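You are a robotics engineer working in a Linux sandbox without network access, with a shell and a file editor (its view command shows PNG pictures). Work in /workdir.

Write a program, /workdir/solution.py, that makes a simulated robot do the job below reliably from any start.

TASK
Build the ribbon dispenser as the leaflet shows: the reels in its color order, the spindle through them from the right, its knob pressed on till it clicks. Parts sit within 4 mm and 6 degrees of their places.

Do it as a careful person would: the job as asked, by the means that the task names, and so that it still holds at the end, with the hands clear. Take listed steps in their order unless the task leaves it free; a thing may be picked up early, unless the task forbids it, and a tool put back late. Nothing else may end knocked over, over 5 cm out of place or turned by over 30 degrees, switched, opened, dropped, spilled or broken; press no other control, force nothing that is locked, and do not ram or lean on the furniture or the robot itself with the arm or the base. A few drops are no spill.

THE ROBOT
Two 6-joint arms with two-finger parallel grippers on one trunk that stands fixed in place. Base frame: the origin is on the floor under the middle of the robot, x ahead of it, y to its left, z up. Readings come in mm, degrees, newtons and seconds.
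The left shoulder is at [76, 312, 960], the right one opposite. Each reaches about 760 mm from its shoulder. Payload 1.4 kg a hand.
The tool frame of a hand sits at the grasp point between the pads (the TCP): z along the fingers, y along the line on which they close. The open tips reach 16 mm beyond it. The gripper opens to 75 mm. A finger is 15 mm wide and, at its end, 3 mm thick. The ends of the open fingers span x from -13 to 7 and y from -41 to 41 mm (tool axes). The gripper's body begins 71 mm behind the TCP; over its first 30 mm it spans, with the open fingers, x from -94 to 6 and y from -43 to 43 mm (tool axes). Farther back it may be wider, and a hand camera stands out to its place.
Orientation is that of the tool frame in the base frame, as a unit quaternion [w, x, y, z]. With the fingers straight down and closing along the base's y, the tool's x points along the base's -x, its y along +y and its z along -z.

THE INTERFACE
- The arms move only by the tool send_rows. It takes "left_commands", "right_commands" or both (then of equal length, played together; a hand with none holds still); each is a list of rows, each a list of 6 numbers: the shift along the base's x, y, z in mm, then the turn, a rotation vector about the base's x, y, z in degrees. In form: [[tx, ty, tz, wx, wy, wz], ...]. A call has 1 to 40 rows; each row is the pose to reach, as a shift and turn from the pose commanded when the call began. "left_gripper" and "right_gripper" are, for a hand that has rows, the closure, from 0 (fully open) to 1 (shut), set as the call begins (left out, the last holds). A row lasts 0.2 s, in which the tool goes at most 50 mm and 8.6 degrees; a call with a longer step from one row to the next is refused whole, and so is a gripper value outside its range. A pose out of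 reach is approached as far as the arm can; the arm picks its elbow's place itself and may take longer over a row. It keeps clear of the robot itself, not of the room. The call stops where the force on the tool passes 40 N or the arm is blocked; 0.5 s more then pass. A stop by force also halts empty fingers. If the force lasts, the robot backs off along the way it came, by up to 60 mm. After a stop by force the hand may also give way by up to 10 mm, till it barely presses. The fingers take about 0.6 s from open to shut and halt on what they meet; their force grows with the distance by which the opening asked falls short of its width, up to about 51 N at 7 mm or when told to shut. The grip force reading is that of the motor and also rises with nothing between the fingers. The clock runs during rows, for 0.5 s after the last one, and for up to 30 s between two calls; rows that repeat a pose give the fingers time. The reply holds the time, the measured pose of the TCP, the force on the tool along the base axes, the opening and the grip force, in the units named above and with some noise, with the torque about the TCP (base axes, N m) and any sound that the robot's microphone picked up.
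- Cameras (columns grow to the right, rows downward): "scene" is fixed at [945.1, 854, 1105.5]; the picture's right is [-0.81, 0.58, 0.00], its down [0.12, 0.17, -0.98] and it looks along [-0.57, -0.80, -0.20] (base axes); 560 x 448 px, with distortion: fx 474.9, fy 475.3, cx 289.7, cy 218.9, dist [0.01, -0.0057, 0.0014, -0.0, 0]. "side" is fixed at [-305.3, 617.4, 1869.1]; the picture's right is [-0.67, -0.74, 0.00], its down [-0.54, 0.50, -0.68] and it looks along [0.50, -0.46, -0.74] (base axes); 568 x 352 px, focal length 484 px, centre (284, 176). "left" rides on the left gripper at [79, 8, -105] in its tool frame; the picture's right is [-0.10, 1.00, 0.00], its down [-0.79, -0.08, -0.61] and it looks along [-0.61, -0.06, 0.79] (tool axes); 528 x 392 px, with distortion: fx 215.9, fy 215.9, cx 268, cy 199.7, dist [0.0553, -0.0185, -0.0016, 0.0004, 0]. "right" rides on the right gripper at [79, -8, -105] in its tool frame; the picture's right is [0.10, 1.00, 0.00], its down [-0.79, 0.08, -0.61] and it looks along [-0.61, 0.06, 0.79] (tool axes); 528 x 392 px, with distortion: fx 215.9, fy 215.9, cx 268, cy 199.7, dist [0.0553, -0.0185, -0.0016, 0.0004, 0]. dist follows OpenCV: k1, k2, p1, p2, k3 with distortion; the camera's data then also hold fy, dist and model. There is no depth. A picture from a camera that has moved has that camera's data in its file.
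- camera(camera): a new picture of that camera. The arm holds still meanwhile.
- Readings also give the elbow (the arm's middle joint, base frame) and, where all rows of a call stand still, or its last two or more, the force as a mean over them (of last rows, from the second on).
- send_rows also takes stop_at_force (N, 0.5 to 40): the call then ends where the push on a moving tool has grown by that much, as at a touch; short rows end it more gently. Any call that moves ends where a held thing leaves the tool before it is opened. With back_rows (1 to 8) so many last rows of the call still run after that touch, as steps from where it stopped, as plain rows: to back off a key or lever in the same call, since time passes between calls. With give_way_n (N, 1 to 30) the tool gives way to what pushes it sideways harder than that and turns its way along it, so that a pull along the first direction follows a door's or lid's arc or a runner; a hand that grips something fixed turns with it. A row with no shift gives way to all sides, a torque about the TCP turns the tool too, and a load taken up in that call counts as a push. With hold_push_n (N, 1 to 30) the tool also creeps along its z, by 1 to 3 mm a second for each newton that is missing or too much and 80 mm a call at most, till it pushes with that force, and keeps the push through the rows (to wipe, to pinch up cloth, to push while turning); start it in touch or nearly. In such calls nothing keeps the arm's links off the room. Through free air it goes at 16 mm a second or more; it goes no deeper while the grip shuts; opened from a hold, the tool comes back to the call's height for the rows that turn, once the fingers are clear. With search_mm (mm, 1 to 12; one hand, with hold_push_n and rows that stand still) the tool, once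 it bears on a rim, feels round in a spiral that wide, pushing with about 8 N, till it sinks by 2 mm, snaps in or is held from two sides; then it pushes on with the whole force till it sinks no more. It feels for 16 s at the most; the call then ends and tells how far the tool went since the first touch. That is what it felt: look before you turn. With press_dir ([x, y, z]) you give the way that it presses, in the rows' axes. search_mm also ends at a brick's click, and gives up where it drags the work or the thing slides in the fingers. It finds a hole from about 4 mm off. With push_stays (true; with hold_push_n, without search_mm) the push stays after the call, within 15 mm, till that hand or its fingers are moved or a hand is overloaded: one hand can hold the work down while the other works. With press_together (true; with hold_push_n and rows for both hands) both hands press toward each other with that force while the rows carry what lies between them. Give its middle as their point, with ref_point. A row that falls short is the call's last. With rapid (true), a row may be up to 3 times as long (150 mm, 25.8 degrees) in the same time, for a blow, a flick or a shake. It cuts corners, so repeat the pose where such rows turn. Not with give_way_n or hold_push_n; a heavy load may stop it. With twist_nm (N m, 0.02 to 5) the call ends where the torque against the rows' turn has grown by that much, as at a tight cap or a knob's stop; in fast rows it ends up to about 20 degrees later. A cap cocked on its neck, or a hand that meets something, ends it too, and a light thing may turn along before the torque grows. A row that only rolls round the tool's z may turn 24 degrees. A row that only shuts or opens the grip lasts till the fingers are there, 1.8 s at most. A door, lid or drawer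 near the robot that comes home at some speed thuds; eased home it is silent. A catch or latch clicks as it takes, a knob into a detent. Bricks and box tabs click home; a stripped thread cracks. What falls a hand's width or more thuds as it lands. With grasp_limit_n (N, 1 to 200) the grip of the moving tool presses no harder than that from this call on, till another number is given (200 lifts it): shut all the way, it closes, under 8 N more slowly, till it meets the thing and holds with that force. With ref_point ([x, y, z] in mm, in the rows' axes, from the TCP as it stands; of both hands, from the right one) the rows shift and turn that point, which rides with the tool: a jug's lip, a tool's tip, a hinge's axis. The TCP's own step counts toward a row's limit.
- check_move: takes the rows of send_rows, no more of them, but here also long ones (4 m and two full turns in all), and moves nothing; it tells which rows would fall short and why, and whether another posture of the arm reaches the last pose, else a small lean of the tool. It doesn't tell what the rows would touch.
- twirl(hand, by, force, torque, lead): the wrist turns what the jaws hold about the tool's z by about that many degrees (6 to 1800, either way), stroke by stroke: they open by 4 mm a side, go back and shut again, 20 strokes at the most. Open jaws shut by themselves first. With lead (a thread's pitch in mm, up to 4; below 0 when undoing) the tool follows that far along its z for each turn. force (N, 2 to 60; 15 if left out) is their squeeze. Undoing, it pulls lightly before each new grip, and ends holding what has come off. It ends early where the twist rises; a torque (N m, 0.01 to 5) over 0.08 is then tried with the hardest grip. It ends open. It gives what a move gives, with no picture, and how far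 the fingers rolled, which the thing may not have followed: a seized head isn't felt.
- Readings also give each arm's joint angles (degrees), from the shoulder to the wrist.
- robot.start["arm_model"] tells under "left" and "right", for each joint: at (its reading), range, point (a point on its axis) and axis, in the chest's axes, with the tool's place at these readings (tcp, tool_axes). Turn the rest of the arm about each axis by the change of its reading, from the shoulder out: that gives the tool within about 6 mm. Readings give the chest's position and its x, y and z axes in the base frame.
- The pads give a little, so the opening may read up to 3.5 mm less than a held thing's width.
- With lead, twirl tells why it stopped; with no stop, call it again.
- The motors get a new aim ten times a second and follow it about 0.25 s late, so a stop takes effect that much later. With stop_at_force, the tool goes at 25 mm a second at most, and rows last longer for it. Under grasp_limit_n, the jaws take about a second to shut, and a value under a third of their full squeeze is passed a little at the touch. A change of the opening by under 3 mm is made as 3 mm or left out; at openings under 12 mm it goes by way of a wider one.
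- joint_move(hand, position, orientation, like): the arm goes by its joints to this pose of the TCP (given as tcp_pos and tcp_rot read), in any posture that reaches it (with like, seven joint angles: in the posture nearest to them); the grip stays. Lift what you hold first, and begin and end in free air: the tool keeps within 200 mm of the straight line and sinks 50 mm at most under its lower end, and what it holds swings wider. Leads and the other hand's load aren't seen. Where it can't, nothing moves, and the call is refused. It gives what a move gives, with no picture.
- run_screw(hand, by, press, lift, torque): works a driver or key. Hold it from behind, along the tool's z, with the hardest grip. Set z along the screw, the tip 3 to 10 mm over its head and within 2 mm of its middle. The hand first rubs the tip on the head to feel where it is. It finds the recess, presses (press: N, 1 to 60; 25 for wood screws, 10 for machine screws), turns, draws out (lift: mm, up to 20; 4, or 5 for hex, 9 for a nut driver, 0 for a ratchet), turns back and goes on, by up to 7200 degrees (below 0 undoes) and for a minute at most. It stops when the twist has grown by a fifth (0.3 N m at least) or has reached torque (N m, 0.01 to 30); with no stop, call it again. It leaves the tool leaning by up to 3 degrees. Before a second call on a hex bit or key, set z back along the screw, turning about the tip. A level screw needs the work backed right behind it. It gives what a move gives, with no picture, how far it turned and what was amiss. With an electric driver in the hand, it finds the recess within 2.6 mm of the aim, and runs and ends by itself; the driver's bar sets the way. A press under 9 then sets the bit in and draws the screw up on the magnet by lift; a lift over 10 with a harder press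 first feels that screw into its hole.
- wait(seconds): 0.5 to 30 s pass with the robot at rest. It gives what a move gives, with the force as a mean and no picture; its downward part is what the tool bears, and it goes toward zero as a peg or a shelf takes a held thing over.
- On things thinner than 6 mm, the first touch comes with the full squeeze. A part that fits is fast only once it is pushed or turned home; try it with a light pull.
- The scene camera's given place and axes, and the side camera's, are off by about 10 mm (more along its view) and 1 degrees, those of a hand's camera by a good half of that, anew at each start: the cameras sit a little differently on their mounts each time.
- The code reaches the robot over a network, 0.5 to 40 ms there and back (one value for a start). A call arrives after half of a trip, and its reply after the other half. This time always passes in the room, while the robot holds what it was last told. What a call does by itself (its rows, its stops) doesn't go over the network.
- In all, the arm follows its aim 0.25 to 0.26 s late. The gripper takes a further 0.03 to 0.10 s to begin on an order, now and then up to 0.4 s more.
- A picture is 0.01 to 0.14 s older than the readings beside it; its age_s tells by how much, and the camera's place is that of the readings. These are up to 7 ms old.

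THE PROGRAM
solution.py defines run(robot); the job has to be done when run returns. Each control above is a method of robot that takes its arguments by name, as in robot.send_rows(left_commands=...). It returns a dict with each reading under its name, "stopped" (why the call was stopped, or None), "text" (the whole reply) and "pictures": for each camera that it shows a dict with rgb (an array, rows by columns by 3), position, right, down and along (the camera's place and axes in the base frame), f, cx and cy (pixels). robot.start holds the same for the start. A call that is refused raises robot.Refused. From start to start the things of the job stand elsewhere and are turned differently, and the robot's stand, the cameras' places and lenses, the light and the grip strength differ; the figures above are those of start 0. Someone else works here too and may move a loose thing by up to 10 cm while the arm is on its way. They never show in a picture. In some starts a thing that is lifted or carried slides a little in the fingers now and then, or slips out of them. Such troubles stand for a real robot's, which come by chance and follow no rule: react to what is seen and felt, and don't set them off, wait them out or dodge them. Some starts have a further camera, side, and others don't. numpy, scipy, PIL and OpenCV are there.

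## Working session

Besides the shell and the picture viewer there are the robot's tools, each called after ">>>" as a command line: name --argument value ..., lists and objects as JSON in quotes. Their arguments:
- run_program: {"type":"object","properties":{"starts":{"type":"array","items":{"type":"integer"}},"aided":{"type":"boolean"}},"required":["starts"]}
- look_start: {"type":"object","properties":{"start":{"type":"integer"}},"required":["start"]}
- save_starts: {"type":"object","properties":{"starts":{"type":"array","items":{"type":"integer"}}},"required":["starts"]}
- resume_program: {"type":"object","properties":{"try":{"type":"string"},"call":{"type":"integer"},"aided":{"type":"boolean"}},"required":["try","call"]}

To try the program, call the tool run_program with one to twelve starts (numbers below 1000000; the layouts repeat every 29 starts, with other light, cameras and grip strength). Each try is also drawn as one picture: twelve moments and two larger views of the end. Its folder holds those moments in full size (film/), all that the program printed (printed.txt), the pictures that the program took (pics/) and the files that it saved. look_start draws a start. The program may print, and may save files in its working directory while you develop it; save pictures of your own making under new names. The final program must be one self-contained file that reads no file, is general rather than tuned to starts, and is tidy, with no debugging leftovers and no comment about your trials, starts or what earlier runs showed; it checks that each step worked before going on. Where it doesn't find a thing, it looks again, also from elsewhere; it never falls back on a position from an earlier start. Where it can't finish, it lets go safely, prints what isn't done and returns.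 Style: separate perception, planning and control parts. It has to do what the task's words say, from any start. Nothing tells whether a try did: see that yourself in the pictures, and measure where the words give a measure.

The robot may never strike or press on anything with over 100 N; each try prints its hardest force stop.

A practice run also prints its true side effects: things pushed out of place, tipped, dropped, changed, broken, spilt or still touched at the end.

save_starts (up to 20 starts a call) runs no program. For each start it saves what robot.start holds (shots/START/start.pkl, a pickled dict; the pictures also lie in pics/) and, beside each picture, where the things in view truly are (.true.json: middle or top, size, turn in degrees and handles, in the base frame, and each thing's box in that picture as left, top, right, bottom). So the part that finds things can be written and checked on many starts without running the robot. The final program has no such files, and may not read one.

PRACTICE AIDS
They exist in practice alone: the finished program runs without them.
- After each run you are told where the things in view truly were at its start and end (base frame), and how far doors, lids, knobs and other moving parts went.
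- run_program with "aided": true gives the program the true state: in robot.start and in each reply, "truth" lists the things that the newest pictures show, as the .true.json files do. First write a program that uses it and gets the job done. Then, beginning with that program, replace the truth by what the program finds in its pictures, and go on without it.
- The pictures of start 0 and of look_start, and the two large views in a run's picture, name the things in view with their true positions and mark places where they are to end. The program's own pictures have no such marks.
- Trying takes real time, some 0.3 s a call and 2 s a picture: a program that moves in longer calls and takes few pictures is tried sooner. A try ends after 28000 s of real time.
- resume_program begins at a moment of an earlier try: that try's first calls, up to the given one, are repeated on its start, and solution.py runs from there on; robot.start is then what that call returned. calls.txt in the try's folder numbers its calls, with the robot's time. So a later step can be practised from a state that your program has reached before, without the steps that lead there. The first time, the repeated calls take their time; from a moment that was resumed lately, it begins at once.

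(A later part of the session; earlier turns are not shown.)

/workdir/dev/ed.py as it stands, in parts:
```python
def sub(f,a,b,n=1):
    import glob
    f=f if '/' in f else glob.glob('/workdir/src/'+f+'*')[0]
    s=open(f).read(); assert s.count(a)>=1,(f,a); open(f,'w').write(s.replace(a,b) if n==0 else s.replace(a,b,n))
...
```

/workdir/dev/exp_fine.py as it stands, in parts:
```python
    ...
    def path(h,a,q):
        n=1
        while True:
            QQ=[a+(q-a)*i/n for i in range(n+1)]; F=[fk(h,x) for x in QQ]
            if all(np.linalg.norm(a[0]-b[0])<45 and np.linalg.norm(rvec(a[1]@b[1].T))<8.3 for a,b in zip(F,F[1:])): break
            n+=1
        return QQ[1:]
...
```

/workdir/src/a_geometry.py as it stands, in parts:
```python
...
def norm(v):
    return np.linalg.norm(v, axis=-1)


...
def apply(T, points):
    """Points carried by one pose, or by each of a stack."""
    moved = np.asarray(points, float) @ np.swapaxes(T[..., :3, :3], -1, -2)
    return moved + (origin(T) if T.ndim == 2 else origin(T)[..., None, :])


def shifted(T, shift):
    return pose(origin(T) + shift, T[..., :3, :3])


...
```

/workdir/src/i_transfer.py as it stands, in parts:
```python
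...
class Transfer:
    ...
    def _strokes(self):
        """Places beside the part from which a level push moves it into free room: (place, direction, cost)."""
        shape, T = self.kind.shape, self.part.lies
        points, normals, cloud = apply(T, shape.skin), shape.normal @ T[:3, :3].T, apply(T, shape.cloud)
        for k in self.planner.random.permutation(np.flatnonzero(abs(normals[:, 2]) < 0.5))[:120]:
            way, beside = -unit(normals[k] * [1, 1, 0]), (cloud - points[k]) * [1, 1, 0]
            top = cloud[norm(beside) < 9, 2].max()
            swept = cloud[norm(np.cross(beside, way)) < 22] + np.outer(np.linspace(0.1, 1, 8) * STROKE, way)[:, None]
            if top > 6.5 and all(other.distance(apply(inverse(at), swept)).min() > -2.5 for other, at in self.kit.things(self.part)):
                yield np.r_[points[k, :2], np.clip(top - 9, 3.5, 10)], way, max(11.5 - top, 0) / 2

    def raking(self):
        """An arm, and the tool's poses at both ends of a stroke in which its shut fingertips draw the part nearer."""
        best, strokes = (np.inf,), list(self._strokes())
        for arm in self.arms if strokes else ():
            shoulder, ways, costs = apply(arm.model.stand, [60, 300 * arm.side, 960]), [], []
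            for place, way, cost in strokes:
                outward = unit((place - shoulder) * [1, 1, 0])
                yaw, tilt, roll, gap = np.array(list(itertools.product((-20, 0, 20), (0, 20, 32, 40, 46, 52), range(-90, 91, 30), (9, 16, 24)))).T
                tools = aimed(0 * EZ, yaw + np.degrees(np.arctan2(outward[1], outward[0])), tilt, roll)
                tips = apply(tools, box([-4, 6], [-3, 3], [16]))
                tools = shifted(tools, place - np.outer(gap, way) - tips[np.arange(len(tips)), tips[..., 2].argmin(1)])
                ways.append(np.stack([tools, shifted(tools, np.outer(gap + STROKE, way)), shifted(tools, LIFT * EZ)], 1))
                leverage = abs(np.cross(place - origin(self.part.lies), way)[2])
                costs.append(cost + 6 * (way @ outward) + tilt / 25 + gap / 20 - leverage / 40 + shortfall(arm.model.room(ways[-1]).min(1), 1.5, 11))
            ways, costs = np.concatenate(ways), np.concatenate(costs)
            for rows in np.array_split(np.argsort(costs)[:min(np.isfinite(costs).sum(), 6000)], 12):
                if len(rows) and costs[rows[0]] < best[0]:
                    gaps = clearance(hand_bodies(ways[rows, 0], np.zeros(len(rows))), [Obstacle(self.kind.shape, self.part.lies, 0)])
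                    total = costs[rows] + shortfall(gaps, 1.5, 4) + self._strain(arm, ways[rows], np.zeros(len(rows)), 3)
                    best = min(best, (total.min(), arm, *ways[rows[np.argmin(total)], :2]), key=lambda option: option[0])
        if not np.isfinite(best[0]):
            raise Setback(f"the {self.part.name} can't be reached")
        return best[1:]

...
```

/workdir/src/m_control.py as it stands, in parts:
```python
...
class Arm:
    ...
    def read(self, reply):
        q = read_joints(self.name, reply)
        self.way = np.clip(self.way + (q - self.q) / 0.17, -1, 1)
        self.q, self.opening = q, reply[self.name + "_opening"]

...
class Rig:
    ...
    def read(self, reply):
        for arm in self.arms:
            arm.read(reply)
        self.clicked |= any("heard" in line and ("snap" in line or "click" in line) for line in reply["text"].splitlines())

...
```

```bash
cd /workdir; cat src/p_handling.py src/q_seating.py src/r_building.py
```

```text
class Handler:
    """Takes parts, passes them from hand to hand and lays them down."""

    def __init__(self, mover, watch):
        self.mover, self.watch, self.planner = mover, watch, mover.planner
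        self.rig, self.kit = watch.rig, watch.kit

    def _see(self, part, arm):
        """Checks in a new picture that the part is where the grasp was planned for."""
        planned, pictures = part.pose, [self.watch.look(arm)]
        if part.holder:
            if not self.watch.follow(part, pictures) and not pictures[0].located:
                raise Setback(f"the {part.name} is not seen in the other hand")
        elif not self.watch.follow(part, pictures) and not self.watch.search(part, pictures):
            part.doubtful = True
            raise Setback(f"the {part.name} is not where it was")
        if apart(part.kind, part.pose, planned) > 9:
            part.doubtful = not part.holder
            raise Setback(f"the {part.name} is {apart(part.kind, part.pose, planned):.0f} mm from where it was")
        if not part.holder:
            part.lies = part.kind.nearest(part.lies, planned)

    def grasp(self, part, arm, grasp, alone=True):
        """Closes a hand on a part, where it lies or as the other hand holds it."""
        if abs(arm.opening - open_width(grasp)) > 3:
            arm.grip(open_width(grasp))
        self.mover.travel(arm, arm.model.joints_for(backed(part.pose @ grasp.tool, STAND_OFF)), alone)
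        self._see(part, arm)
        arm.line(part.pose @ grasp.tool)
        self._see(part, arm)
        tool = part.pose @ grasp.tool
        arm.settle(tool, [(0, 0, 8)], tolerances(tool, (1.8, 1.5, 1.5), (2.5, 3, 2.5)), 4)
        T = part.pose
        arm.grip(0, part.kind.squeeze)
        if not -4.5 < arm.opening - grasp.width < 3:
            part.doubtful = not part.holder
            raise Setback(f"the fingers stand {arm.opening:.0f} mm apart on the {part.name}")
        if part.holder:
            self.let_go(part)
        arm.load, part.holder, part.grasp, part.seated = part, arm, grasp, False
        part.in_hand = squared(inverse(arm.tool()) @ T, grasp)

    def let_go(self, part):
        arm = part.holder
        self.mover.open_hand(arm, open_width(part.grasp, 16))
        part.lies, part.holder, arm.load = part.pose, None, None
        self.mover.draw_back(arm)

    def measure_hold(self, part):
        if not self.watch.follow(part, [self.watch.look(part.holder)]):
            part.doubtful = True
            raise Setback(f"the {part.name} is not seen in the hand")

    def pick(self, part, hold, way_out):
        self.grasp(part, hold.arm, hold.grasp)
        hold.arm.line(shifted(hold.arm.tool(), way_out), free=False)
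        self.measure_hold(part)

    def hand_over(self, part, taker, station):
        giver = part.holder
        self.mover.travel(giver, giver.model.joints_for(station @ inverse(part.in_hand)))
        self.measure_hold(part)
        self.grasp(part, taker.arm, taker.grasp, alone=False)
        self.measure_hold(part)

    def lay_down(self, part, station):
        arm = part.holder
        self.mover.travel(arm, arm.model.joints_for(shifted(station, LIFT * EZ) @ inverse(part.in_hand)))
        self.watch.follow(part, [self.watch.look(arm)])
        arm.line(shifted(station, 0.5 * EZ) @ inverse(part.in_hand), free=False)
        self.let_go(part)
        part.doubtful = not self.watch.follow(part, [self.watch.look(arm)])

    def rake(self, part):
        """Draws a part that no grasp reaches nearer with the shut fingertips."""
        arm, start, end = Transfer(self.planner, part).raking()
        arm.grip(0, 10)
        self.mover.travel(arm, arm.model.joints_for(shifted(start, LIFT * EZ)))
        self._see(part, arm)
        arm.line(start)
        arm.settle(start, [(0, 0, 16)], tolerances(np.eye(4), (2.5, 2.5, 1.2), (3, 3, 3)), 3)
        stroke = origin(end) - origin(start)
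        part.lies, part.doubtful = shifted(part.lies, stroke / 3), True
        arm.line(end, step=5, free=False)
        arm.line(shifted(arm.tool(), 1.5 * LIFT * EZ - 8 * unit(stroke)), free=False)

    def put_aside(self, part):
        """Lays a part on the mat, if it is held."""
        if part.holder:
            self.lay_down(part, Transfer(self.planner, part).spot_aside())
            part.doubtful = True


def squared(in_hand, grasp):
    """A part's pose in the hand once the pads have centred it and lie on it."""
    closing, middle = grasp.tool[:3, 1], origin(grasp.tool)
    centre = apply(in_hand, middle)
    return pose(centre * [1, 0, 1], turn_onto(in_hand[:3, :3] @ closing, EY) @ in_hand[:3, :3]) @ pose(-middle)
class Seater:
    """Puts a held part into its seat, watched by both hand cameras."""

    HOVER = 5.0
    PRESS_FORCES = (3, 6, 9, 12, 15, 18, 22, 26, 30, 34)

    def __init__(self, handler):
        self.handler, self.mover, self.watch, self.planner = handler, handler.mover, handler.watch, handler.planner
        self.rig, self.kit = handler.rig, handler.kit

    def short(self, part):
        return self.kit.progress(part)[0]

    def goal(self, part, short, aside=np.zeros(3)):
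        """The tool's pose with the part on its way in, so far short of home and with its tips so far aside."""
        way_in = self.kit.way_in(part)
        T = shifted(part.kind.nearest(self.kit.home(part), part.pose), -short * way_in)
        if part is self.kit.spindle:
            T = nudged(T, np.r_[0 * aside, np.degrees(np.cross(way_in, aside)) / norm(part.kind.tips[0])])
        else:
            T = shifted(T, aside)
        return T @ inverse(part.in_hand)

    def measure(self, eyes, *things):
        """Brings the base, and some other things, up to date from new pictures."""
        pictures = [self.watch.look(arm) for arm in eyes]
        for thing in (self.kit.base, *things):
            if not self.watch.follow(thing, pictures):
                thing.doubtful = True
                raise Setback(f"the {thing.name} is not seen where it should be")

    def come_near(self, part):
        """Carries the part to before its seat, and the other hand's camera to where it sees both. Gives the arms that look."""
        arm, kind = part.holder, part.kind
        other = self.rig.other(arm)
        tool, _ = Transfer(self.planner, part).seat_for(arm, part.grasp._replace(tool=inverse(part.in_hand)))
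        self.mover.travel(arm, arm.model.joints_for(shifted(tool, -self.kit.way_in(part) * (kind.entry + kind.lead))))
        near_tips = part.shape.skin[norm(part.shape.skin[:, None] - kind.tips).min(1) < 100]
        points = apply(self.goal(part, kind.entry + 10) @ part.in_hand, np.vstack([near_tips[::1 + len(near_tips) // 20], kind.tips.repeat(4, 0)]))
        hiding = self.kit.things(part) + [body[:2] for body in arm_bodies(arm, arm.q, arm.opening)]
        later = [self.goal(part, short) for short in (-10, kind.entry / 2)] + [backed(self.goal(part, 0), STAND_OFF)]
        seen = self.mover.to_view(other, points, hiding, [origin(arm.tool() @ arm.model.mount)], 35, arm.model.joints_for(np.array(later)))
        eyes = [arm] + [other] * seen
        self.measure(eyes, part)
        if not np.isfinite(Transfer(self.planner, part).seat_for(arm, part.grasp._replace(tool=inverse(part.in_hand)))[1]):
            raise Setback(f"the {part.name} can't be seated as it is held")
        return eyes

    def aim(self, part, mouth, aside):
        """Brings the part to where a stroke of one joint takes it into a mouth; gives that stroke for each mm."""
        arm, kind, way_in = part.holder, part.kind, self.kit.way_in(part)
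        stroke, slant = arm.stroke_for(apply(part.pose, kind.tips).mean(0), way_in)
        target = shifted(self.goal(part, mouth, aside), -self.HOVER * slant)
        metric = tolerances(self.kit.base.lies, *kind.aim)
        metric[:3, :3] = metric[:3, :3] @ (np.eye(3) + np.outer(way_in - slant, way_in))
        if norm(difference(target, arm.tool()) * [1, 1, 1, 2, 2, 2]) > 8:
            arm.line(target, free=mouth == kind.entry)
        arm.settle(target, apply(part.in_hand, kind.tips), metric, 10)
        return stroke

    def enter(self, part, eyes, mouth):
        """Finds the way into a mouth; where the part lands on its rim it is drawn back and aimed anew, a little to one side.

        The loose base gives way to a level push, so there only pictures tell whether the part went in.
        """
        arm, kind = part.holder, part.kind
        in_view = [part] * (mouth == kind.entry)
        for attempt in range(8):
            aside = self.planner.random.normal(size=3) * kind.aim[0] * (kind.way_in == 0) * min(attempt / 2, 1 if in_view else 2)
            self.aim(part, mouth, aside)
            self.measure(eyes, *in_view)
            stroke = self.aim(part, mouth, aside)
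            inside = arm.q + stroke * (self.short(part) - mouth + 1.5)
            onward = arm.straight(arm.model.frames(inside, arm.way)[6], self.goal(part, mouth - 9), 4)
            arm.follow([*eased(arm.q, inside, 4), inside, *onward], free=False)
            if part is self.kit.spindle:
                self.measure(eyes)
            if self.short(part) < mouth - 4:
                return
            arm.line(self.goal(part, mouth + self.HOVER), free=False)
        raise Setback(f"the {part.name} does not find its way in")

    def push_home(self, part):
        for beyond in (1, 4, 8):
            part.holder.line(self.goal(part, -beyond), step=4, free=False)
            if self.short(part) < 1.5:
                break

    def back_up(self, arm):
        """Takes hold of the spindle's head, so that the knob has something to be pressed against."""
        spindle = self.kit.spindle
        self.handler.grasp(spindle, arm, Transfer(self.planner, spindle).hold_in_seat(arm), alone=False)
        spindle.seated = True
        arm.relax()

    def press(self, knob):
        """Presses knob and spindle together, harder and harder, until the knob clicks."""
        way = self.kit.way_in(knob)
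        pushes = {knob.holder: way, self.kit.spindle.holder: -way}
        starts = {arm: (arm.q, arm.bend(push, origin(arm.load.pose)), origin(arm.load.pose)) for arm, push in pushes.items()}
        last = 0
        for force in self.PRESS_FORCES:
            ramp = np.linspace(last, force, 4)[[1, 2, 3, 3]]
            self.rig.send({arm: [arm.leading(q, np.clip(2 * bend, -1, 1)) + f * bend for f in ramp] for arm, (q, bend, _) in starts.items()})
            last, knob.seated = force, self.rig.clicked
            if self.rig.clicked or max(norm(origin(arm.load.pose) - place) for arm, (_, _, place) in starts.items()) > 15:
                break
        self.rig.send({arm: np.linspace(arm.command, arm.resting(arm.q), 5)[1:] for arm in starts})
        if not self.rig.clicked:
            raise Setback("the knob does not click")

    def seat(self, part):
        eyes = self.come_near(part)
        if part is self.kit.knob:
            self.back_up(self.rig.other(part.holder))
            self.rig.clicked = False
            self.enter(part, eyes[:1], part.kind.entry)
            self.press(part)
            self.handler.let_go(self.kit.spindle)
        else:
            for mouth in part.kind.mouths:
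                self.enter(part, eyes, mouth)
            self.push_home(part)
        self.handler.let_go(part)
        self.check(part, eyes)

    def check(self, part, eyes):
        pictures = [self.watch.look(arm) for arm in eyes]
        self.watch.follow(self.kit.base, pictures)
        if part is self.kit.knob:
            self.watch.follow(self.kit.spindle, pictures)
        seen = self.watch.follow(part, pictures)
        part.seated = part.seated or seen and self.kit.in_seat(part)
        if not part.seated:
            part.doubtful = True
            raise Setback(f"the {part.name} is not seen in its seat")


class Builder:
    """Goes through the leaflet's steps."""

    ATTEMPTS = 8

    def __init__(self, robot):
        self.rig, self.kit = Rig(robot), Kit()
        self.planner, self.watch = Planner(self.rig, self.kit), Watch(self.rig, self.kit)
        self.mover = Mover(self.planner)
        self.scout, self.handler = Scout(self.mover, self.watch), Handler(self.mover, self.watch)
        self.seater = Seater(self.handler)

    def bring(self, part):
        """Takes the part, changes the hold until one suits its seat, and seats it."""
        for changes in range(6):
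            transfer = Transfer(self.planner, part)
            try:
                hold, change, _ = transfer.plan(changes)
            except OutOfReach:
                (self.handler.put_aside if part.holder else self.handler.rake)(part)
                self.refresh(part)
                continue
            if not part.holder:
                self.handler.pick(part, hold, transfer.way_out())
            if change is None:
                return self.seater.seat(part)
            taker, station, in_air = change
            if in_air:
                self.handler.hand_over(part, taker, station)
            else:
                self.handler.lay_down(part, station)
        raise Setback(f"the {part.name} comes no nearer its seat")

    def recover(self):
        """After a setback: notes what the hands still hold, and takes them into free air."""
        kit = self.kit
        for arm in self.rig.arms:
            part = arm.load
            if part and arm.opening < part.grasp.width - 4.5:
                part.lies, part.doubtful, part.holder, arm.load = part.pose, True, None, None
            elif part and part.seated:
                self.handler.let_go(part)
            elif part and kit.guided(part):
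                arm.line(shifted(arm.tool(), Transfer(self.planner, part).way_out()), free=False)
            if not arm.load and arm.opening < 70:
                self.mover.open_hand(arm, arm.opening + 30)
            if self.planner.gauge(arm)(arm.q[None])[0] < 8:
                self.mover.draw_back(arm)

    def refresh(self, part):
        """Makes sure of where the base and the part are."""
        if part.holder and part.doubtful and not self.scout.inspect_held(part):
            self.handler.put_aside(part)
        for thing in (self.kit.base, part):
            if not thing.holder and (thing.lies is None or thing.doubtful and not self.scout.inspect(thing)):
                self.scout.find(thing, thing.lies)
            thing.doubtful = False
        part.seated = not part.holder and self.kit.in_seat(part) and (part is not self.kit.knob or self.rig.clicked)

    def fit(self, part):
        for attempt in range(self.ATTEMPTS):
            try:
                if attempt:
                    self.recover()
                if not part.seated:
                    self.refresh(part)
                if not part.seated:
                    self.bring(part)
                return
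            except Setback as setback:
                print(f"{part.name}: {setback}")
        raise GiveUp(f"the {part.name} is not fitted")

    def build(self):
        self.scout.survey()
        for part in self.kit.parts:
            self.fit(part)

    def withdraw(self):
        """Lays down whatever is still held and takes both hands clear."""
        steps = [self.recover] + [partial(self.handler.put_aside, part) for part in self.kit.parts] + [partial(self.mover.park, arm) for arm in self.rig.arms]
        for step in steps:
            try:
                step()
            except Setback as setback:
                print(f"while withdrawing: {setback}")


def run(robot):
    builder = Builder(robot)
    try:
        builder.build()
    except (GiveUp, Setback) as reason:
        print(f"Giving up: {reason}.")
    builder.withdraw()
    missing = [part.name for part in builder.kit.parts if not part.seated]
    print(f"Not done: {', '.join(missing)}." if missing else "The ribbon dispenser is built.")
```

```bash
cd /workdir; for f in dev/lib.py dev/ed.py dev/drive.py dev/full.py dev/p.sh dev/see.py dev/film.py dev/off.py dev/plan.py dev/rk.py; do echo "### $f"; cat $f; done; cat solution.py | head -50
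```

```text
### dev/lib.py
import glob,pickle,sys,time,os
sys.path.insert(0,'/workdir/dev')
for _f in sorted(glob.glob('/workdir/src/*.py')): exec(compile(open(_f).read(),_f,'exec'))
from mont import mont,lab
from plot import plot
np.set_printoptions(precision=2,suppress=True,linewidth=170)
def overlay(p,items,scale=3,box=None,gamma=.6,others=(),flip=True):
    im=(255*(p.rgb/255.)**gamma).astype(np.uint8); im=cv2.resize(im,None,fx=scale,fy=scale,interpolation=cv2.INTER_CUBIC); U=[]
    for k,(shape,T) in enumerate(items):
        rows=shape.outline(apply(inverse(T),origin(p.pose))); pts=apply(T,shape.edge[rows]); pts=pts[in_sight(p,pts,others)]
        uv=p.project(pts); U.append(uv)
        for u in uv: cv2.circle(im,tuple(int(x) for x in np.rint(((u+.5)*scale-.5)*16)),14,[(255,0,255),(0,255,255),(255,255,0),(255,0,0)][k%4],-1,cv2.LINE_AA,4)
    if box=='auto' or isinstance(box,int):
        U=np.vstack(U) if len(np.vstack(U)) else np.array([[264,196.]]); c=(U.min(0)+U.max(0))/2; r=(U.max(0)-U.min(0))/2+15 if box=='auto' else np.array([box,box])
        box=[int(max(x,0)) for x in(c[0]-r[0],c[0]+r[0],c[1]-r[1],c[1]+r[1])]
    if box: im=im[box[2]*scale:box[3]*scale,box[0]*scale:box[1]*scale]
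    return im[::-1,::-1] if flip else im
### dev/ed.py
def sub(f,a,b,n=1):
    import glob
    f=f if '/' in f else glob.glob('/workdir/src/'+f+'*')[0]
    s=open(f).read(); assert s.count(a)>=1,(f,a); open(f,'w').write(s.replace(a,b) if n==0 else s.replace(a,b,n))
def between(f,a,b,new):
    import glob
    f=f if '/' in f else glob.glob('/workdir/src/'+f+'*')[0]
    s=open(f).read(); i=s.index(a); j=s.index(b,i+1) if b else len(s); open(f,'w').write(s[:i]+new+s[j:])
### dev/drive.py
"""Development harness: logs, pickles state, keeps pictures with overlays."""
import lib
from lib import *
from tru import board_of
import traceback,functools
LOG=[]; MOVES=[]
class Counting:
    def __init__(s,robot): s._r=robot; s.n=0; s.last=robot.start; s.truth=robot.start.get('truth'); s.texts=[]
    def __getattr__(s,k):
        v=getattr(s._r,k)
        if k in('start','Refused') or not callable(v): return v
        def f(**kw):
            s.n+=1; r=v(**kw)
            if 't' in r: s.last=r
            if r.get('truth'): s.truth=r['truth']
            tx=r.get('text','')
            odd=[l for l in tx.split('\n') if l and not l.startswith(('t:','left_','right_','chest','Picture','picture','left joints allow','right joints allow'))]
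            if odd and k!='camera': print('   [%d] %s'%(s.n,' | '.join(odd)[:260]))
            return r
        return f
def state(b):
    return dict(n=b.rig.robot.n,arms=[{k:v for k,v in vars(a).items() if k not in('rig','load')} for a in b.rig.arms],
        parts=[dict({k:v for k,v in vars(p).items() if k not in('kind','shape','holder','seat')},holder=p.holder.name if p.holder else None) for p in [b.kit.base]+b.kit.parts])
def save(b,name): pickle.dump(state(b),open(f'state_{name}.pkl','wb')); print('== saved',name,'call',b.rig.robot.n,'t %.0f'%b.rig.robot.last['t'],'real %.0f'%(time.time()-T0),flush=True)
def restore(b,path):
    s=pickle.load(open(path,'rb')) if isinstance(path,str) else path
    if hasattr(b.rig,'robot'): b.rig.robot.n=s['n']
    for a,d in zip(b.rig.arms,s['arms']): vars(a).update(d); a.load=None
    for p,d in zip([b.kit.base]+b.kit.parts,s['parts']):
        vars(p).update(d); p.holder={a.name:a for a in b.rig.arms}.get(d['holder'])
        if p.holder: p.holder.load=p
def f1(v): return '['+' '.join('%.1f'%x for x in np.ravel(v))+']'
def wrap(cls,name,after=None,before=None):
    old=getattr(cls,name)
    @functools.wraps(old)
    def new(self,*a,**k):
        pre=before(self,*a,**k) if before else None
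        r=old(self,*a,**k)
        if after: after(self,r,pre,*a,**k)
        return r
    setattr(cls,name,new)
def desc(T):
    z=T[:3,2]; return 'yaw%.0f tilt%.0f'%(np.degrees(np.arctan2(z[1],z[0])),np.degrees(np.arccos(np.clip(-z[2],-1,1))))
def rel(kit,part):
    home=part.kind.nearest(kit.home(part),part.pose); d=difference(part.pose,home); R=kit.base.lies[:3,:3].T
    return 'tips '+f1((apply(part.pose,part.kind.tips)-apply(home,part.kind.tips))@R.T)+' turn '+f1(R@d[3:])
T0=time.time()
def instrument(level=1):
    def looked(w,p,pre,arm):
        LOG.append(dict(n=w.rig.robot.n,arm=arm.name,pose=p.pose,located=p.located,fit=p.grid_fit,state=state(types.SimpleNamespace(rig=w.rig,kit=w.kit)) if 0 else None,
           tool=arm.tool(),opening=arm.opening,parts={q.name:q.pose for q in [w.kit.base]+w.kit.parts},K=p.K,dist=p.dist,rgb=p.rgb,read=p.read_pose,q=arm.q,way=arm.way,hands=[(SHAPE_ID.get(id(s)),T) for s,T in p.hands],spread=p.spread))
        if level>1 or not p.located: print('   [%d] look %s %s'%(w.rig.robot.n,arm.name,'model off '+f1(difference(p.pose,pre)) if p.located else 'NOT located %d %.2f'%p.grid_fit))
    wrap(Watch,'look',looked,lambda w,arm:arm.model.camera(arm.q,arm.way))
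    def upd(w,r,pre,part,pictures,*a,**k):
        if part.pose is not None:
            for e in LOG[-len(pictures):]: e['parts'][part.name]=part.pose
        d=difference(part.pose,pre) if pre is not None and part.pose is not None else None
        if level>1 or not r or d is None or norm(d)>2.5: print('   [%d] %s%s %s'%(w.rig.robot.n,part.name,' held' if part.holder else '','NOT SURE' if not r else 'moved '+f1(d) if d is not None else 'at '+f1(origin(part.pose))))
    for n in('follow','search'): wrap(Watch,n,upd,lambda w,part,*a,**k:part.pose)
    def planned(t,r,pre,*a):
        hold,ch,cost=r[:3]; print('[%d] PLAN %s: %s w%d %s'%(t.planner.rig.robot.n,t.part.name,hold.arm.name,hold.grasp.width,desc(t.part.pose@hold.grasp.tool)),'direct' if not ch else ('air' if ch[2] else 'mat')+' to %s w%d at %s'%(ch[0].arm.name,ch[0].grasp.width,f1(origin(ch[1]))),'cost %.1f  %.1fs'%(cost,time.time()-pre))
    wrap(Transfer,"plan",planned,lambda t,*a:time.time())
    wrap(Seater,'measure',lambda s,r,pre,arms,*ps:print('   [%d] measured'%s.rig.robot.n,rel(s.kit,arms[0].load),'base',f1(difference(s.kit.base.lies,pre)[[0,1,5]])),lambda s,*a:s.kit.base.lies)
    def lined(arm,r,pre,path,free=True):
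        if arm.load and not free and B and norm(origin(arm.load.pose)-origin(B[0].kit.home(arm.load)))<arm.load.kind.entry+30: print('   [%d] line ->'%arm.rig.robot.n,rel(B[0].kit,arm.load),'F',f1(arm.rig.robot.last[arm.name+'_contact_force']))
    wrap(Arm,'follow',lined)
    wrap(Arm,'follow',lambda a,r,pre,path,free=True:MOVES.append(dict(pre,name=a.name,n=a.rig.robot.n,path=np.array(path),end=a.q,free=free,load=bool(a.load))),lambda a,*x,**k:dict(start=a.q,way=a.way,lag=a.lag.copy()))
    def aimed_(s,r,pre,part,mouth,aside):
        arm=part.holder; w=s.kit.base.lies[:3,:3]@part.kind.way_in; sl=arm.stroke_for(apply(part.pose,part.kind.tips).mean(0),w)[1]; old=part.in_hand; h=s.kit.progress(part)[0]-mouth
        part.in_hand=inverse(arm.tool())@shifted(part.pose,sl*h); print('   [%d] aimed in %d, J%d, hover %.1f'%(s.rig.robot.n,s.rig.robot.n-pre,np.argmax(abs(r))+1,h),rel(s.kit,part),'aside',f1(aside)); part.in_hand=old
    wrap(Seater,'aim',aimed_,lambda s,*a:s.rig.robot.n)
    wrap(Handler,'grasp',lambda h,r,pre,part,arm,g,**k:print('   [%d] grasped, opening %.1f'%(h.rig.robot.n,arm.opening)))
    def checked(s,r,pre,part,eyes,*a): print('[%d] SEATED %s'%(s.rig.robot.n,part.name),rel(s.kit,part),'base',f1(difference(s.kit.base.lies,pose([40,0,0]))[[0,1,5]]))
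    wrap(Seater,'check',checked)
import types
B=[]
SHAPES=dict(f1=FINGERS[1],f2=FINGERS[-1],palm=PALM,cam=CAMERA_HOUSING,wrist=WRIST_LINK,fore=FOREARM_LINK); SHAPE_ID={id(v):k for k,v in SHAPES.items()}
def start(robot,resume=None,level=1):
    instrument(level); b=Builder(Counting(robot)); B.append(b)
    if resume: restore(b,resume)
    return b
def finish():
    pickle.dump(LOG,open('log.pkl','wb')); pickle.dump(MOVES,open('moves.pkl','wb')); print('calls',B[0].rig.robot.n,'pictures',len(LOG),'real %.0f'%(time.time()-T0))
def guarded(f):
    def run(robot):
        real=sys.stdout; sys.stdout=open('full.txt','w',buffering=1)
        try: f(robot)
        except Exception: print(''.join(traceback.format_exc().splitlines(True)[-5:]))
        finally:
            finish(); sys.stdout.close(); sys.stdout=real
            L=open('full.txt').read().splitlines(); import re
            keep=[l for l in L if re.match(r'[a-zA-Z]',l) or 'stopped' in l]
            print('\n'.join(l[:140] for l in keep[-8:])); print('seated:',[p.name[:3] for p in B[0].kit.parts if p.seated])
    return run
### dev/full.py
import sys
sys.path.insert(0,'/workdir/dev')
from drive import *
@guarded
def run(robot):
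    b=start(robot)
    try:
        b.scout.survey(); save(b,'survey')
        for k,part in enumerate(b.kit.parts): b.fit(part); save(b,str(k))
    except (GiveUp,Setback) as e: print('GIVEUP',e)
    b.withdraw()
### dev/p.sh
#!/bin/bash
# p.sh run [grep pattern]
f=$(ls -d /workdir/runs/$1* | head -1)/full.txt
grep -E "${2:-.}" $f | sed 's/^ *//; s/ (was.*//; s/ aside \[-*0.0 -*0.0 -*0.0\]//; s/-0\.0/0/g; s/ 0\.0/ 0/g' | cut -c1-${W:-170}
### dev/see.py
"""usage: see.py run part r call call ... : crops round a part with the fitted outlines"""
from drive import *
from crop import crop
KIT=Kit(); BY={p.name:p for p in [KIT.base]+KIT.parts}
def folder(run): return sorted(glob.glob(f'/workdir/runs/{run}*'))[0]
def entries(run): return {e['n']:e for e in pickle.load(open(folder(run)+'/log.pkl','rb'))}
def picture(e):
    R=e['read']; K=e['K']; p=Picture(dict(rgb=e['rgb'],position=R[:3,3],right=R[:3,0],down=R[:3,1],along=R[:3,2],f=K[0,0],fy=K[1,1],cx=K[0,2],cy=K[1,2],dist=e['dist']))
    p.pose,p.located,p.spread=e['pose'],e['located'],e['spread']; p.hands=[(SHAPES[k],T) for k,T in e['hands']]; return p
def name_of(s): return [n for n in BY if n.startswith(s)][0]
if __name__=='__main__':
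    E=entries(sys.argv[1]); names=[name_of(s) for s in sys.argv[2].split(',')]; r=float(sys.argv[3]); ims=[]; size=int(os.environ.get('S',300))
    for n in sys.argv[4:]:
        e=E[int(n)]; p=picture(e); T=e['parts'][names[0]]
        items=[(BY[k].shape,e['parts'][k]) for k in names if e['parts'][k] is not None]*(not os.environ.get('RAW'))+(p.hands[:2] if os.environ.get('F') else [])
        at=apply(T,eval(os.environ.get('AT','[0,0,0]')))
        ims.append(lab(crop(p,at,r,size,items) if r else overlay(p,items,1),n))
    mont(ims,int(os.environ.get('C',4)),'/workdir/view/a.png')
### dev/film.py
import sys,glob
from PIL import Image
f=sorted(glob.glob(f'/workdir/runs/{sys.argv[1]}*'))[0]; fs=sorted(glob.glob(f+'/film/*.png')); fs=[fs[int(k)] for k in sys.argv[2:]]
print([x.split('/')[-1] for x in fs])
ims=[Image.open(x).crop((130,60,520,360)) for x in fs]; w,h=ims[0].size; C=min(len(ims),3)
o=Image.new('RGB',(w*C,h*((len(ims)+C-1)//C)))
for k,i in enumerate(ims): o.paste(i,(w*(k%C),h*(k//C)))
o.save('/workdir/view/a.png')
### dev/off.py
from see import *
class NoRobot:
    def __init__(s): s.start=pickle.load(open('/workdir/shots/0/start.pkl','rb')); s.n=0
def offline(run,name,n=None):
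    b=Builder(NoRobot()); restore(b,folder(run)+f'/state_{name}.pkl')
    if n:
        E=entries(run)
        for k in sorted(E):
            if k<=n:
                a=[a for a in b.rig.arms if a.name==E[k]['arm']][0]; a.q,a.way,a.opening=E[k]['q'],E[k]['way'],E[k]['opening']
        for p in [b.kit.base]+b.kit.parts: p.lies=E[n]['parts'][p.name]
    return b
def hold(b,part,arm): part.in_hand=inverse(arm.tool())@part.lies; part.holder=arm; arm.load=part
### dev/plan.py
from tru import *
import types
class FakeArm:
    def __init__(s,name,stand):
        s.name,s.side=name,SIDES[name]; s.model=ArmModel(s.side); s.model.first_stand=stand; s.model._derive(); s.opening=75; s.load=None; s.way=np.zeros(6)
        s.q=joints_for(s.side,aimed([300,380*s.side,1020],0,15))[0]
    def tool(s): return s.model.frames(s.q)[6]
def world(start):
    T=truth(start); stand=inverse(board_of(T)); rig=types.SimpleNamespace(); rig.arms=[FakeArm(n,stand) for n in SIDES]; rig.other=lambda a:rig.arms[a is rig.arms[0]]
    kit=Kit(); P=true_poses(start); kit.base.lies=P['base']
    for part,k in zip(kit.parts,['post0','post1',*REELS_FROM_LEFT,'spindle','knob','rail']): part.lies=P[k]
    t=[t for t in T if t['name']=='top rail'][0]
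    if t['tilt']:
        lo,hi=np.array(t['foot_top_z'])-749; Rs=np.array([kit.rail.lies@turn(np.array([np.cos(a),np.sin(a),0]),t['tilt']) for a in np.radians(np.arange(0,360,2))])
        z=apply(Rs,RAIL.corners)[...,2]; pts=apply(Rs,np.vstack([RAIL.edge,RAIL.skin])); gap=np.min([o.shape.distance(pts).min(1) for o in BENCH[:2]+[Obstacle(FIXTURES[2],0,0)]],0)
        kit.rail.lies=Rs[np.argmin(abs(z.min(1)-lo)+abs(z.max(1)-hi)+2*abs(gap))]
    return rig,kit,Planner(rig,kit)
def desc(T):
    z=T[:3,2]; return 'y%.0f t%.0f'%(np.degrees(np.arctan2(z[1],z[0])),np.degrees(np.arccos(-z[2])))
if __name__=='__main__':
  for s in map(int,sys.argv[1:]):
    rig,kit,pl=world(s); out=[]; t0=time.time()
    for part in kit.parts:
        tr=Transfer(pl,part)
        try:
            hold,ch,cost=tr.plan(); last=ch[0] if ch else hold
            out.append('%s %s%s %.1f'%(part.name[:2],hold.arm.name[0].upper(),('' if not ch else ('>' if ch[2] else '_')+ch[0].arm.name[0].upper()),cost)+('' if len(sys.argv)>3 else ' [%s w%d|%s w%d]'%(desc(part.lies@hold.grasp.tool),hold.grasp.width,desc(tr.seat_for(last.arm,last.grasp)[0]),last.grasp.width)))
        except Setback as e: out.append('%s FAIL(%s)'%(part.name[:2],str(e)[:6]))
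        part.lies=kit.home(part); part.seated=True
    print(s,'%.0fs'%(time.time()-t0),' | '.join(out),flush=True)
### dev/rk.py
from why import *
for s in map(int,sys.argv[1:]):
    rig,kit,pl,part=setup(s,'top'); t0=time.time()
    for it in range(4):
        tr=Transfer(pl,part)
        try:
            hold,ch,cost=tr.plan(); print(s,'  plan',hold.arm.name,desc(part.lies@hold.grasp.tool),bool(ch),'%.1f'%cost); break
        except OutOfReach: pass
        try: arm,a,b=tr.raking()
        except Setback as e: print(s,e); break
        tip=apply(a,[0,0,16]); u=unit(origin(b)-origin(a)); q=arm.model.joints_for(a)
        print(s,arm.name,'tip',tip.round(),'in rail',apply(inverse(part.lies),tip).round(),'dir',u.round(2),desc(a),'q',q.round(),'%.0fs'%(time.time()-t0))
        T=part.lies; c=apply(inverse(T),tip); c=np.clip(c,[-15,-100,0],[15,100,0])
        for k in range(12):
            r=(apply(T,c)-origin(T))*[1,1,0]; m=np.cross(r,u)[2]; f=5/(1+m*m/3400); T=nudged(T,np.r_[u*f,0,0,np.degrees(m/3400*f)])
        part.lies=pose([*origin(T)[:2],max(6,T[2,3])],frame(EZ,T[:3,1]))
import sys
sys.path.insert(0,'/workdir/dev')
from drive import *
@guarded
def run(robot):
    b=start(robot,'/workdir/runs/029_start8/state_survey.pkl'); kit=b.kit; rail=kit.rail; arm=b.rig.arms[1]
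    arm.grip(60)
    F=lambda:f1(b.rig.robot.last['right_contact_force'])+f1(b.rig.robot.last['right_torque'])
    b.mover.travel(arm,np.array([4.4,50,70,26,88,0.]))
    for q3 in (62,54,47,41,36,32,29,32,36,41,47,54,62):
        q=np.array([4.4,85-q3/2,q3,26,88,0.]); q[3]=180+40-q[1]-q[2]-88
        path=eased(arm.q,q,5); way=np.sign(q-arm.q)*[0,1,1,1,0,0]; c=list(arm.leading(path,way))
        try:
            b.rig.send({arm:c+c[-1:]*2}); print('q3',q3,f1(arm.q[1:4]),F())
        except Setback as e: print('q3',q3,'STOP',F(),b.rig.robot.last['text'][-300:])
```

View /workdir/start0/pics/000_side.png

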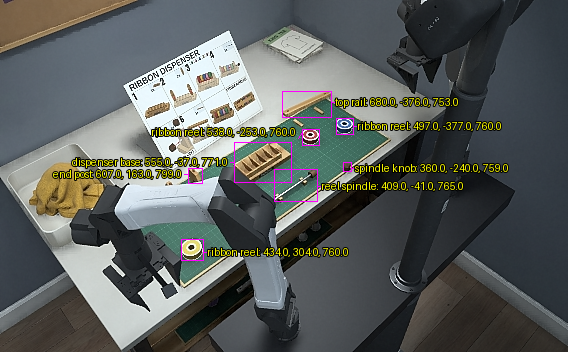

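```bash
cd /workdir; cat dev/why.py dev/tru.py | head -70; python3 dev/rk.py 0 6 8 9 17 18 26; nproc; free -m
```

```text
from plan import *
def setup(s,name):
    rig,kit,pl=world(s)
    for part in kit.parts:
        if part.name.startswith(name): return rig,kit,pl,part
        part.lies=kit.home(part); part.seated=True
def report(tr,tag,ways_of,T,opening,grasps):
    gs=[g._replace(tool=a@g.tool) for g in grasps for a in tr.kind.symmetries]; tools=T@np.array([g.tool for g in gs]); ways=ways_of(tools)
    for arm in tr.arms:
        room=arm.model.room(ways).min(1); ok=np.flatnonzero(room>0)
        if not len(ok): print('  ',tag,arm.name,'room max %.1f'%room.max()); continue
        cl=np.min([clearance(arm_bodies(arm,arm.model.joints_for(ways[ok,k]),np.array([opening(gs[i]) for i in ok])),tr.obstacles[arm]) for k in range(ways.shape[1])],0)
        best=np.argsort(-np.minimum(room[ok]/2,cl))[:3]
        print('  ',tag,arm.name,len(ok),' ; '.join('%s w%d r%.0f c%.1f'%(desc(tools[ok[i]]),gs[ok[i]].width,room[ok[i]],cl[i]) for i in best))
if __name__=='__main__':
  for s in map(int,sys.argv[2:]):
    rig,kit,pl,part=setup(s,sys.argv[1]); tr=Transfer(pl,part)
    print(s,'board',-origin(rig.arms[0].model.stand)[:2].round(),'yaw %.0f'%-rotvec(rig.arms[0].model.stand)[2],'part',origin(part.lies).round(),rotvec(part.lies).round())
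    report(tr,'take',lambda t:np.stack([t,backed(t,STAND_OFF),shifted(t,tr.way_out())],1),part.lies,open_width,part.kind.grasps)
    report(tr,'seat',tr.seat_way,kit.home(part),lambda g:g.width+4,[g for g in part.kind.grasps if g.final])
from cal2 import *
def board_of(T):
    b=[t for t in T if t['name']=='dispenser base'][0]
    B=shifted(turn(EZ,b['yaw']+90),[*b['centre'][:2],749])@pose([-40,0,0]); return B
def true_poses(start):
    T=truth(start); Bi=inverse(board_of(T)); out={}
    P=lambda t:apply(Bi,t['centre']); yaw0=rotvec(Bi)[2]
    by=lambda n:sorted([t for t in T if t['name']==n],key=lambda t:-t['centre'][1])
    out['base']=pose([40,0,0])
    for k,t in enumerate(by('end post')): out['post%d'%(1-k)]=pose([*P(t)[:2],48])
    r=by('ribbon reel'); L=sorted(r[:3],key=lambda t:-t['centre'][1]); y=L[0]; rest=sorted(L[1:],key=lambda t:t['centre'][0])
    for n,t in zip(('yellow','pink','green','red','blue'),[y]+rest+r[3:]): out[n]=pose(P(t))
    t=by('spindle knob')[0]; out['knob']=pose(P(t))
    if t['tilt']==90: out['knob']=shifted(turn(EZ,t['yaw']+yaw0)@turn(EX,90),P(t))
    out['spindle']=shifted(ACROSS,[-105.5,-99.3,16])
    t=by('top rail')[0]; out['rail']=shifted(turn(EZ,t['yaw']+yaw0+90),P(t))
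    return out
REELS={c:k.shape for c,k in REEL_KINDS.items()}
SH=dict(base=BASE,post0=POST,post1=POST,knob=KNOB,spindle=SPINDLE,rail=RAIL,**REELS)
0 right tip [ 185. -446.    5.] in rail [-29. 106.   5.] dir [-0.99  0.14  0.  ] y-35 t32 q [-17.  73.  46.  30. 100. 106.] 1s
0 right tip [ 123. -437.    5.] in rail [-29. 104.  -1.] dir [-0.83  0.55  0.  ] y-15 t20 q [-22.  69.  49.  42.  88.  85.] 2s
0   plan right y31 t40 False 3.6
6 right tip [ 183. -247.    5.] in rail [-29. -93.   3.] dir [-0.97 -0.26  0.  ] y-9 t20 q [ -3.  67.  54.  40.  92. -85.] 1s
6   plan right y-49 t30 False 2.2
8 right tip [ 194. -213.    8.] in rail [ 34. -66.   2.] dir [-0.99 -0.12  0.  ] y19 t52 q [ -1.  76.  48.   5.  74. -73.] 1s
8 right tip [ 118. -256.    7.] in rail [ 30. -98.   1.] dir [-0.93  0.38  0.  ] y16 t40 q [-12.  71.  51.  22.  73.  38.] 2s
8   plan right y42 t30 True 4.5
9 right tip [ 176. -451.    6.] in rail [  32. -104.    3.] dir [-0.96  0.3   0.  ] y-24 t46 q [-29.  77.  48.  10.  87.  87.] 1s
9 right tip [ 117. -430.    7.] in rail [ 30. -98.   1.] dir [-0.74  0.68  0.  ] y-5 t40 q [-33.  72.  49.  23.  73.  38.] 2s
9   plan right y22 t40 False 3.1
17 right tip [ 132. -232.   12.] in rail [27. 93. -2.] dir [-0.98 -0.17  0.  ] y-22 t20 q [-4. 68. 48. 46. 96. 76.] 1s
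17   plan right y-53 t40 False 0.5
18 right tip [ 189. -368.    7.] in rail [-33. 104.   1.] dir [-1.    0.02  0.  ] y-34 t40 q [-14.  71.  51.  20. 103.  75.] 1s
18 right tip [ 145. -334.    5.] in rail [-33.  62.  -1.] dir [-0.89  0.45  0.  ] y-31 t20 q [-14.  70.  46.  45.  96. 106.] 2s
18   plan right y34 t40 False 3.2
26 right tip [ 181. -368.    6.] in rail [-30. 105.   5.] dir [-0.99 -0.14  0.  ] y-5 t32 q [-10.  69.  54.  25.  87.  86.] 1s
26 right tip [ 118. -367.   12.] in rail [-27.  93.  -1.] dir [-0.95  0.31  0.  ] y14 t20 q [ -3.  64.  55.  42.  84. -76.] 2s
26   plan right y46 t40 False 3.1
2
               total        used        free      shared  buff/cache   available
Mem:            3984         317        3614          13         275        3667
Swap:              0           0           0
```

```bash
cd /workdir; python3 - <<'E'
import sys; sys.path.insert(0,'dev')
from ed import *
sub('i_',"""            top = cloud[norm(beside) < 9, 2].max()
            swept = cloud[norm(np.cross(beside, way)) < 22] + np.outer(np.linspace(0.1, 1, 8) * STROKE, way)[:, None]
            if top > 6.5 and all(""","""            top, across = cloud[norm(beside) < 9, 2].max(), np.cross(beside, way)[:, 2]
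            swept = cloud[abs(across) < 22] + np.outer(np.linspace(0.1, 1, 8) * STROKE, way)[:, None]
            if top > 6.5 and min(across.max(), -across.min()) > 10 and all(""")
sub('i_',"""                tips = apply(tools, box([-4, 6], [-3, 3], [16]))
                tools = shifted(tools, place - np.outer(gap, way) - tips[np.arange(len(tips)), tips[..., 2].argmin(1)])
""","""                tips = apply(tools, box([-4, 6], [-3, 3], [16]))
                tools = shifted(tools, place - np.outer(gap, way) - np.c_[tips.mean(1)[:, :2], tips[..., 2].min(1)])
""")
E
cat > dev/build.py <<'E'
"""Concatenates src/ into the self-contained program."""
import glob,sys
DOC='''"""Builds the ribbon dispenser: posts, reels, spindle, knob and top rail, in the leaflet's order.

The hand cameras find their own true place from the cutting mat's grid, which also teaches a model of
each arm's errors. Parts are found, and followed in the hand, by fitting their shapes to the pictures.
The file runs from geometry over perception and planning to control and the steps of the job.
"""
'''
parts=[open(f).read().strip('\n') for f in sorted(glob.glob('/workdir/src/*.py'))]
out=DOC+'\n'+'\n\n\n'.join(parts)+'\n'
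open(sys.argv[1] if len(sys.argv)>1 else '/workdir/solution.py','w').write(out); print(len(out.splitlines()),'lines')
E
python3 dev/rk.py 0 6 8 9 17 18 26
```

```text
0 right tip [ 189. -420.    7.] in rail [-28.  80.   7.] dir [-0.99  0.14  0.  ] y-33 t40 q [-14.  69.  55.  18. 103.  75.] 1s
0   plan right y54 t40 False 2.9
6 right tip [ 179. -254.    5.] in rail [-24. -88.   3.] dir [-0.97 -0.26  0.  ] y-29 t20 q [-11.  68.  49.  44.  96.  77.] 1s
6   plan right y-48 t30 False 2.0
8 right tip [ 196. -184.    8.] in rail [ 39. -38.   2.] dir [-0.99 -0.12  0.  ] y22 t52 q [  1.  77.  46.   6.  74. -73.] 1s
8 right tip [ 111. -250.    8.] in rail [ 31. -89.   2.] dir [-0.94  0.35  0.  ] y17 t40 q [ -5.  63.  64.  15.  76. -47.] 2s
8   plan right y42 t30 True 4.4
9 right tip [ 187. -438.    6.] in rail [ 38. -89.   4.] dir [-0.96  0.3   0.  ] y-4 t46 q [ -24.   75.   50.   10.   76. -104.] 1s
9 right tip [ 119. -424.    5.] in rail [ 31. -91.  -1.] dir [-0.72  0.69  0.  ] y-24 t32 q [-29.  67.  58.  23.  87.  85.] 1s
9   plan right y19 t40 False 3.1
17 right tip [ 137. -236.   11.] in rail [31. 88. -3.] dir [-0.98 -0.17  0.  ] y-3 t20 q [  2.  67.  51.  42.  92. -85.] 1s
17   plan right y-53 t40 False 0.5
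18 right tip [ 190. -210.    5.] in rail [-31. -53.  -1.] dir [-1.    0.02  0.  ] y0 t32 q [-5. 71. 50. 27. 87. 86.] 1s
18   plan right y-62 t30 False 3.6
26 right tip [ 156. -175.   12.] in rail [-32. -90.   5.] dir [-0.99 -0.14  0.  ] y33 t32 q [ 13.  66.  55.  28.  80. -76.] 1s
26   plan right y-55 t40 False 3.3
```

```bash
cd /workdir; cp dev/full.py solution.py
```

```text
(no output)
```

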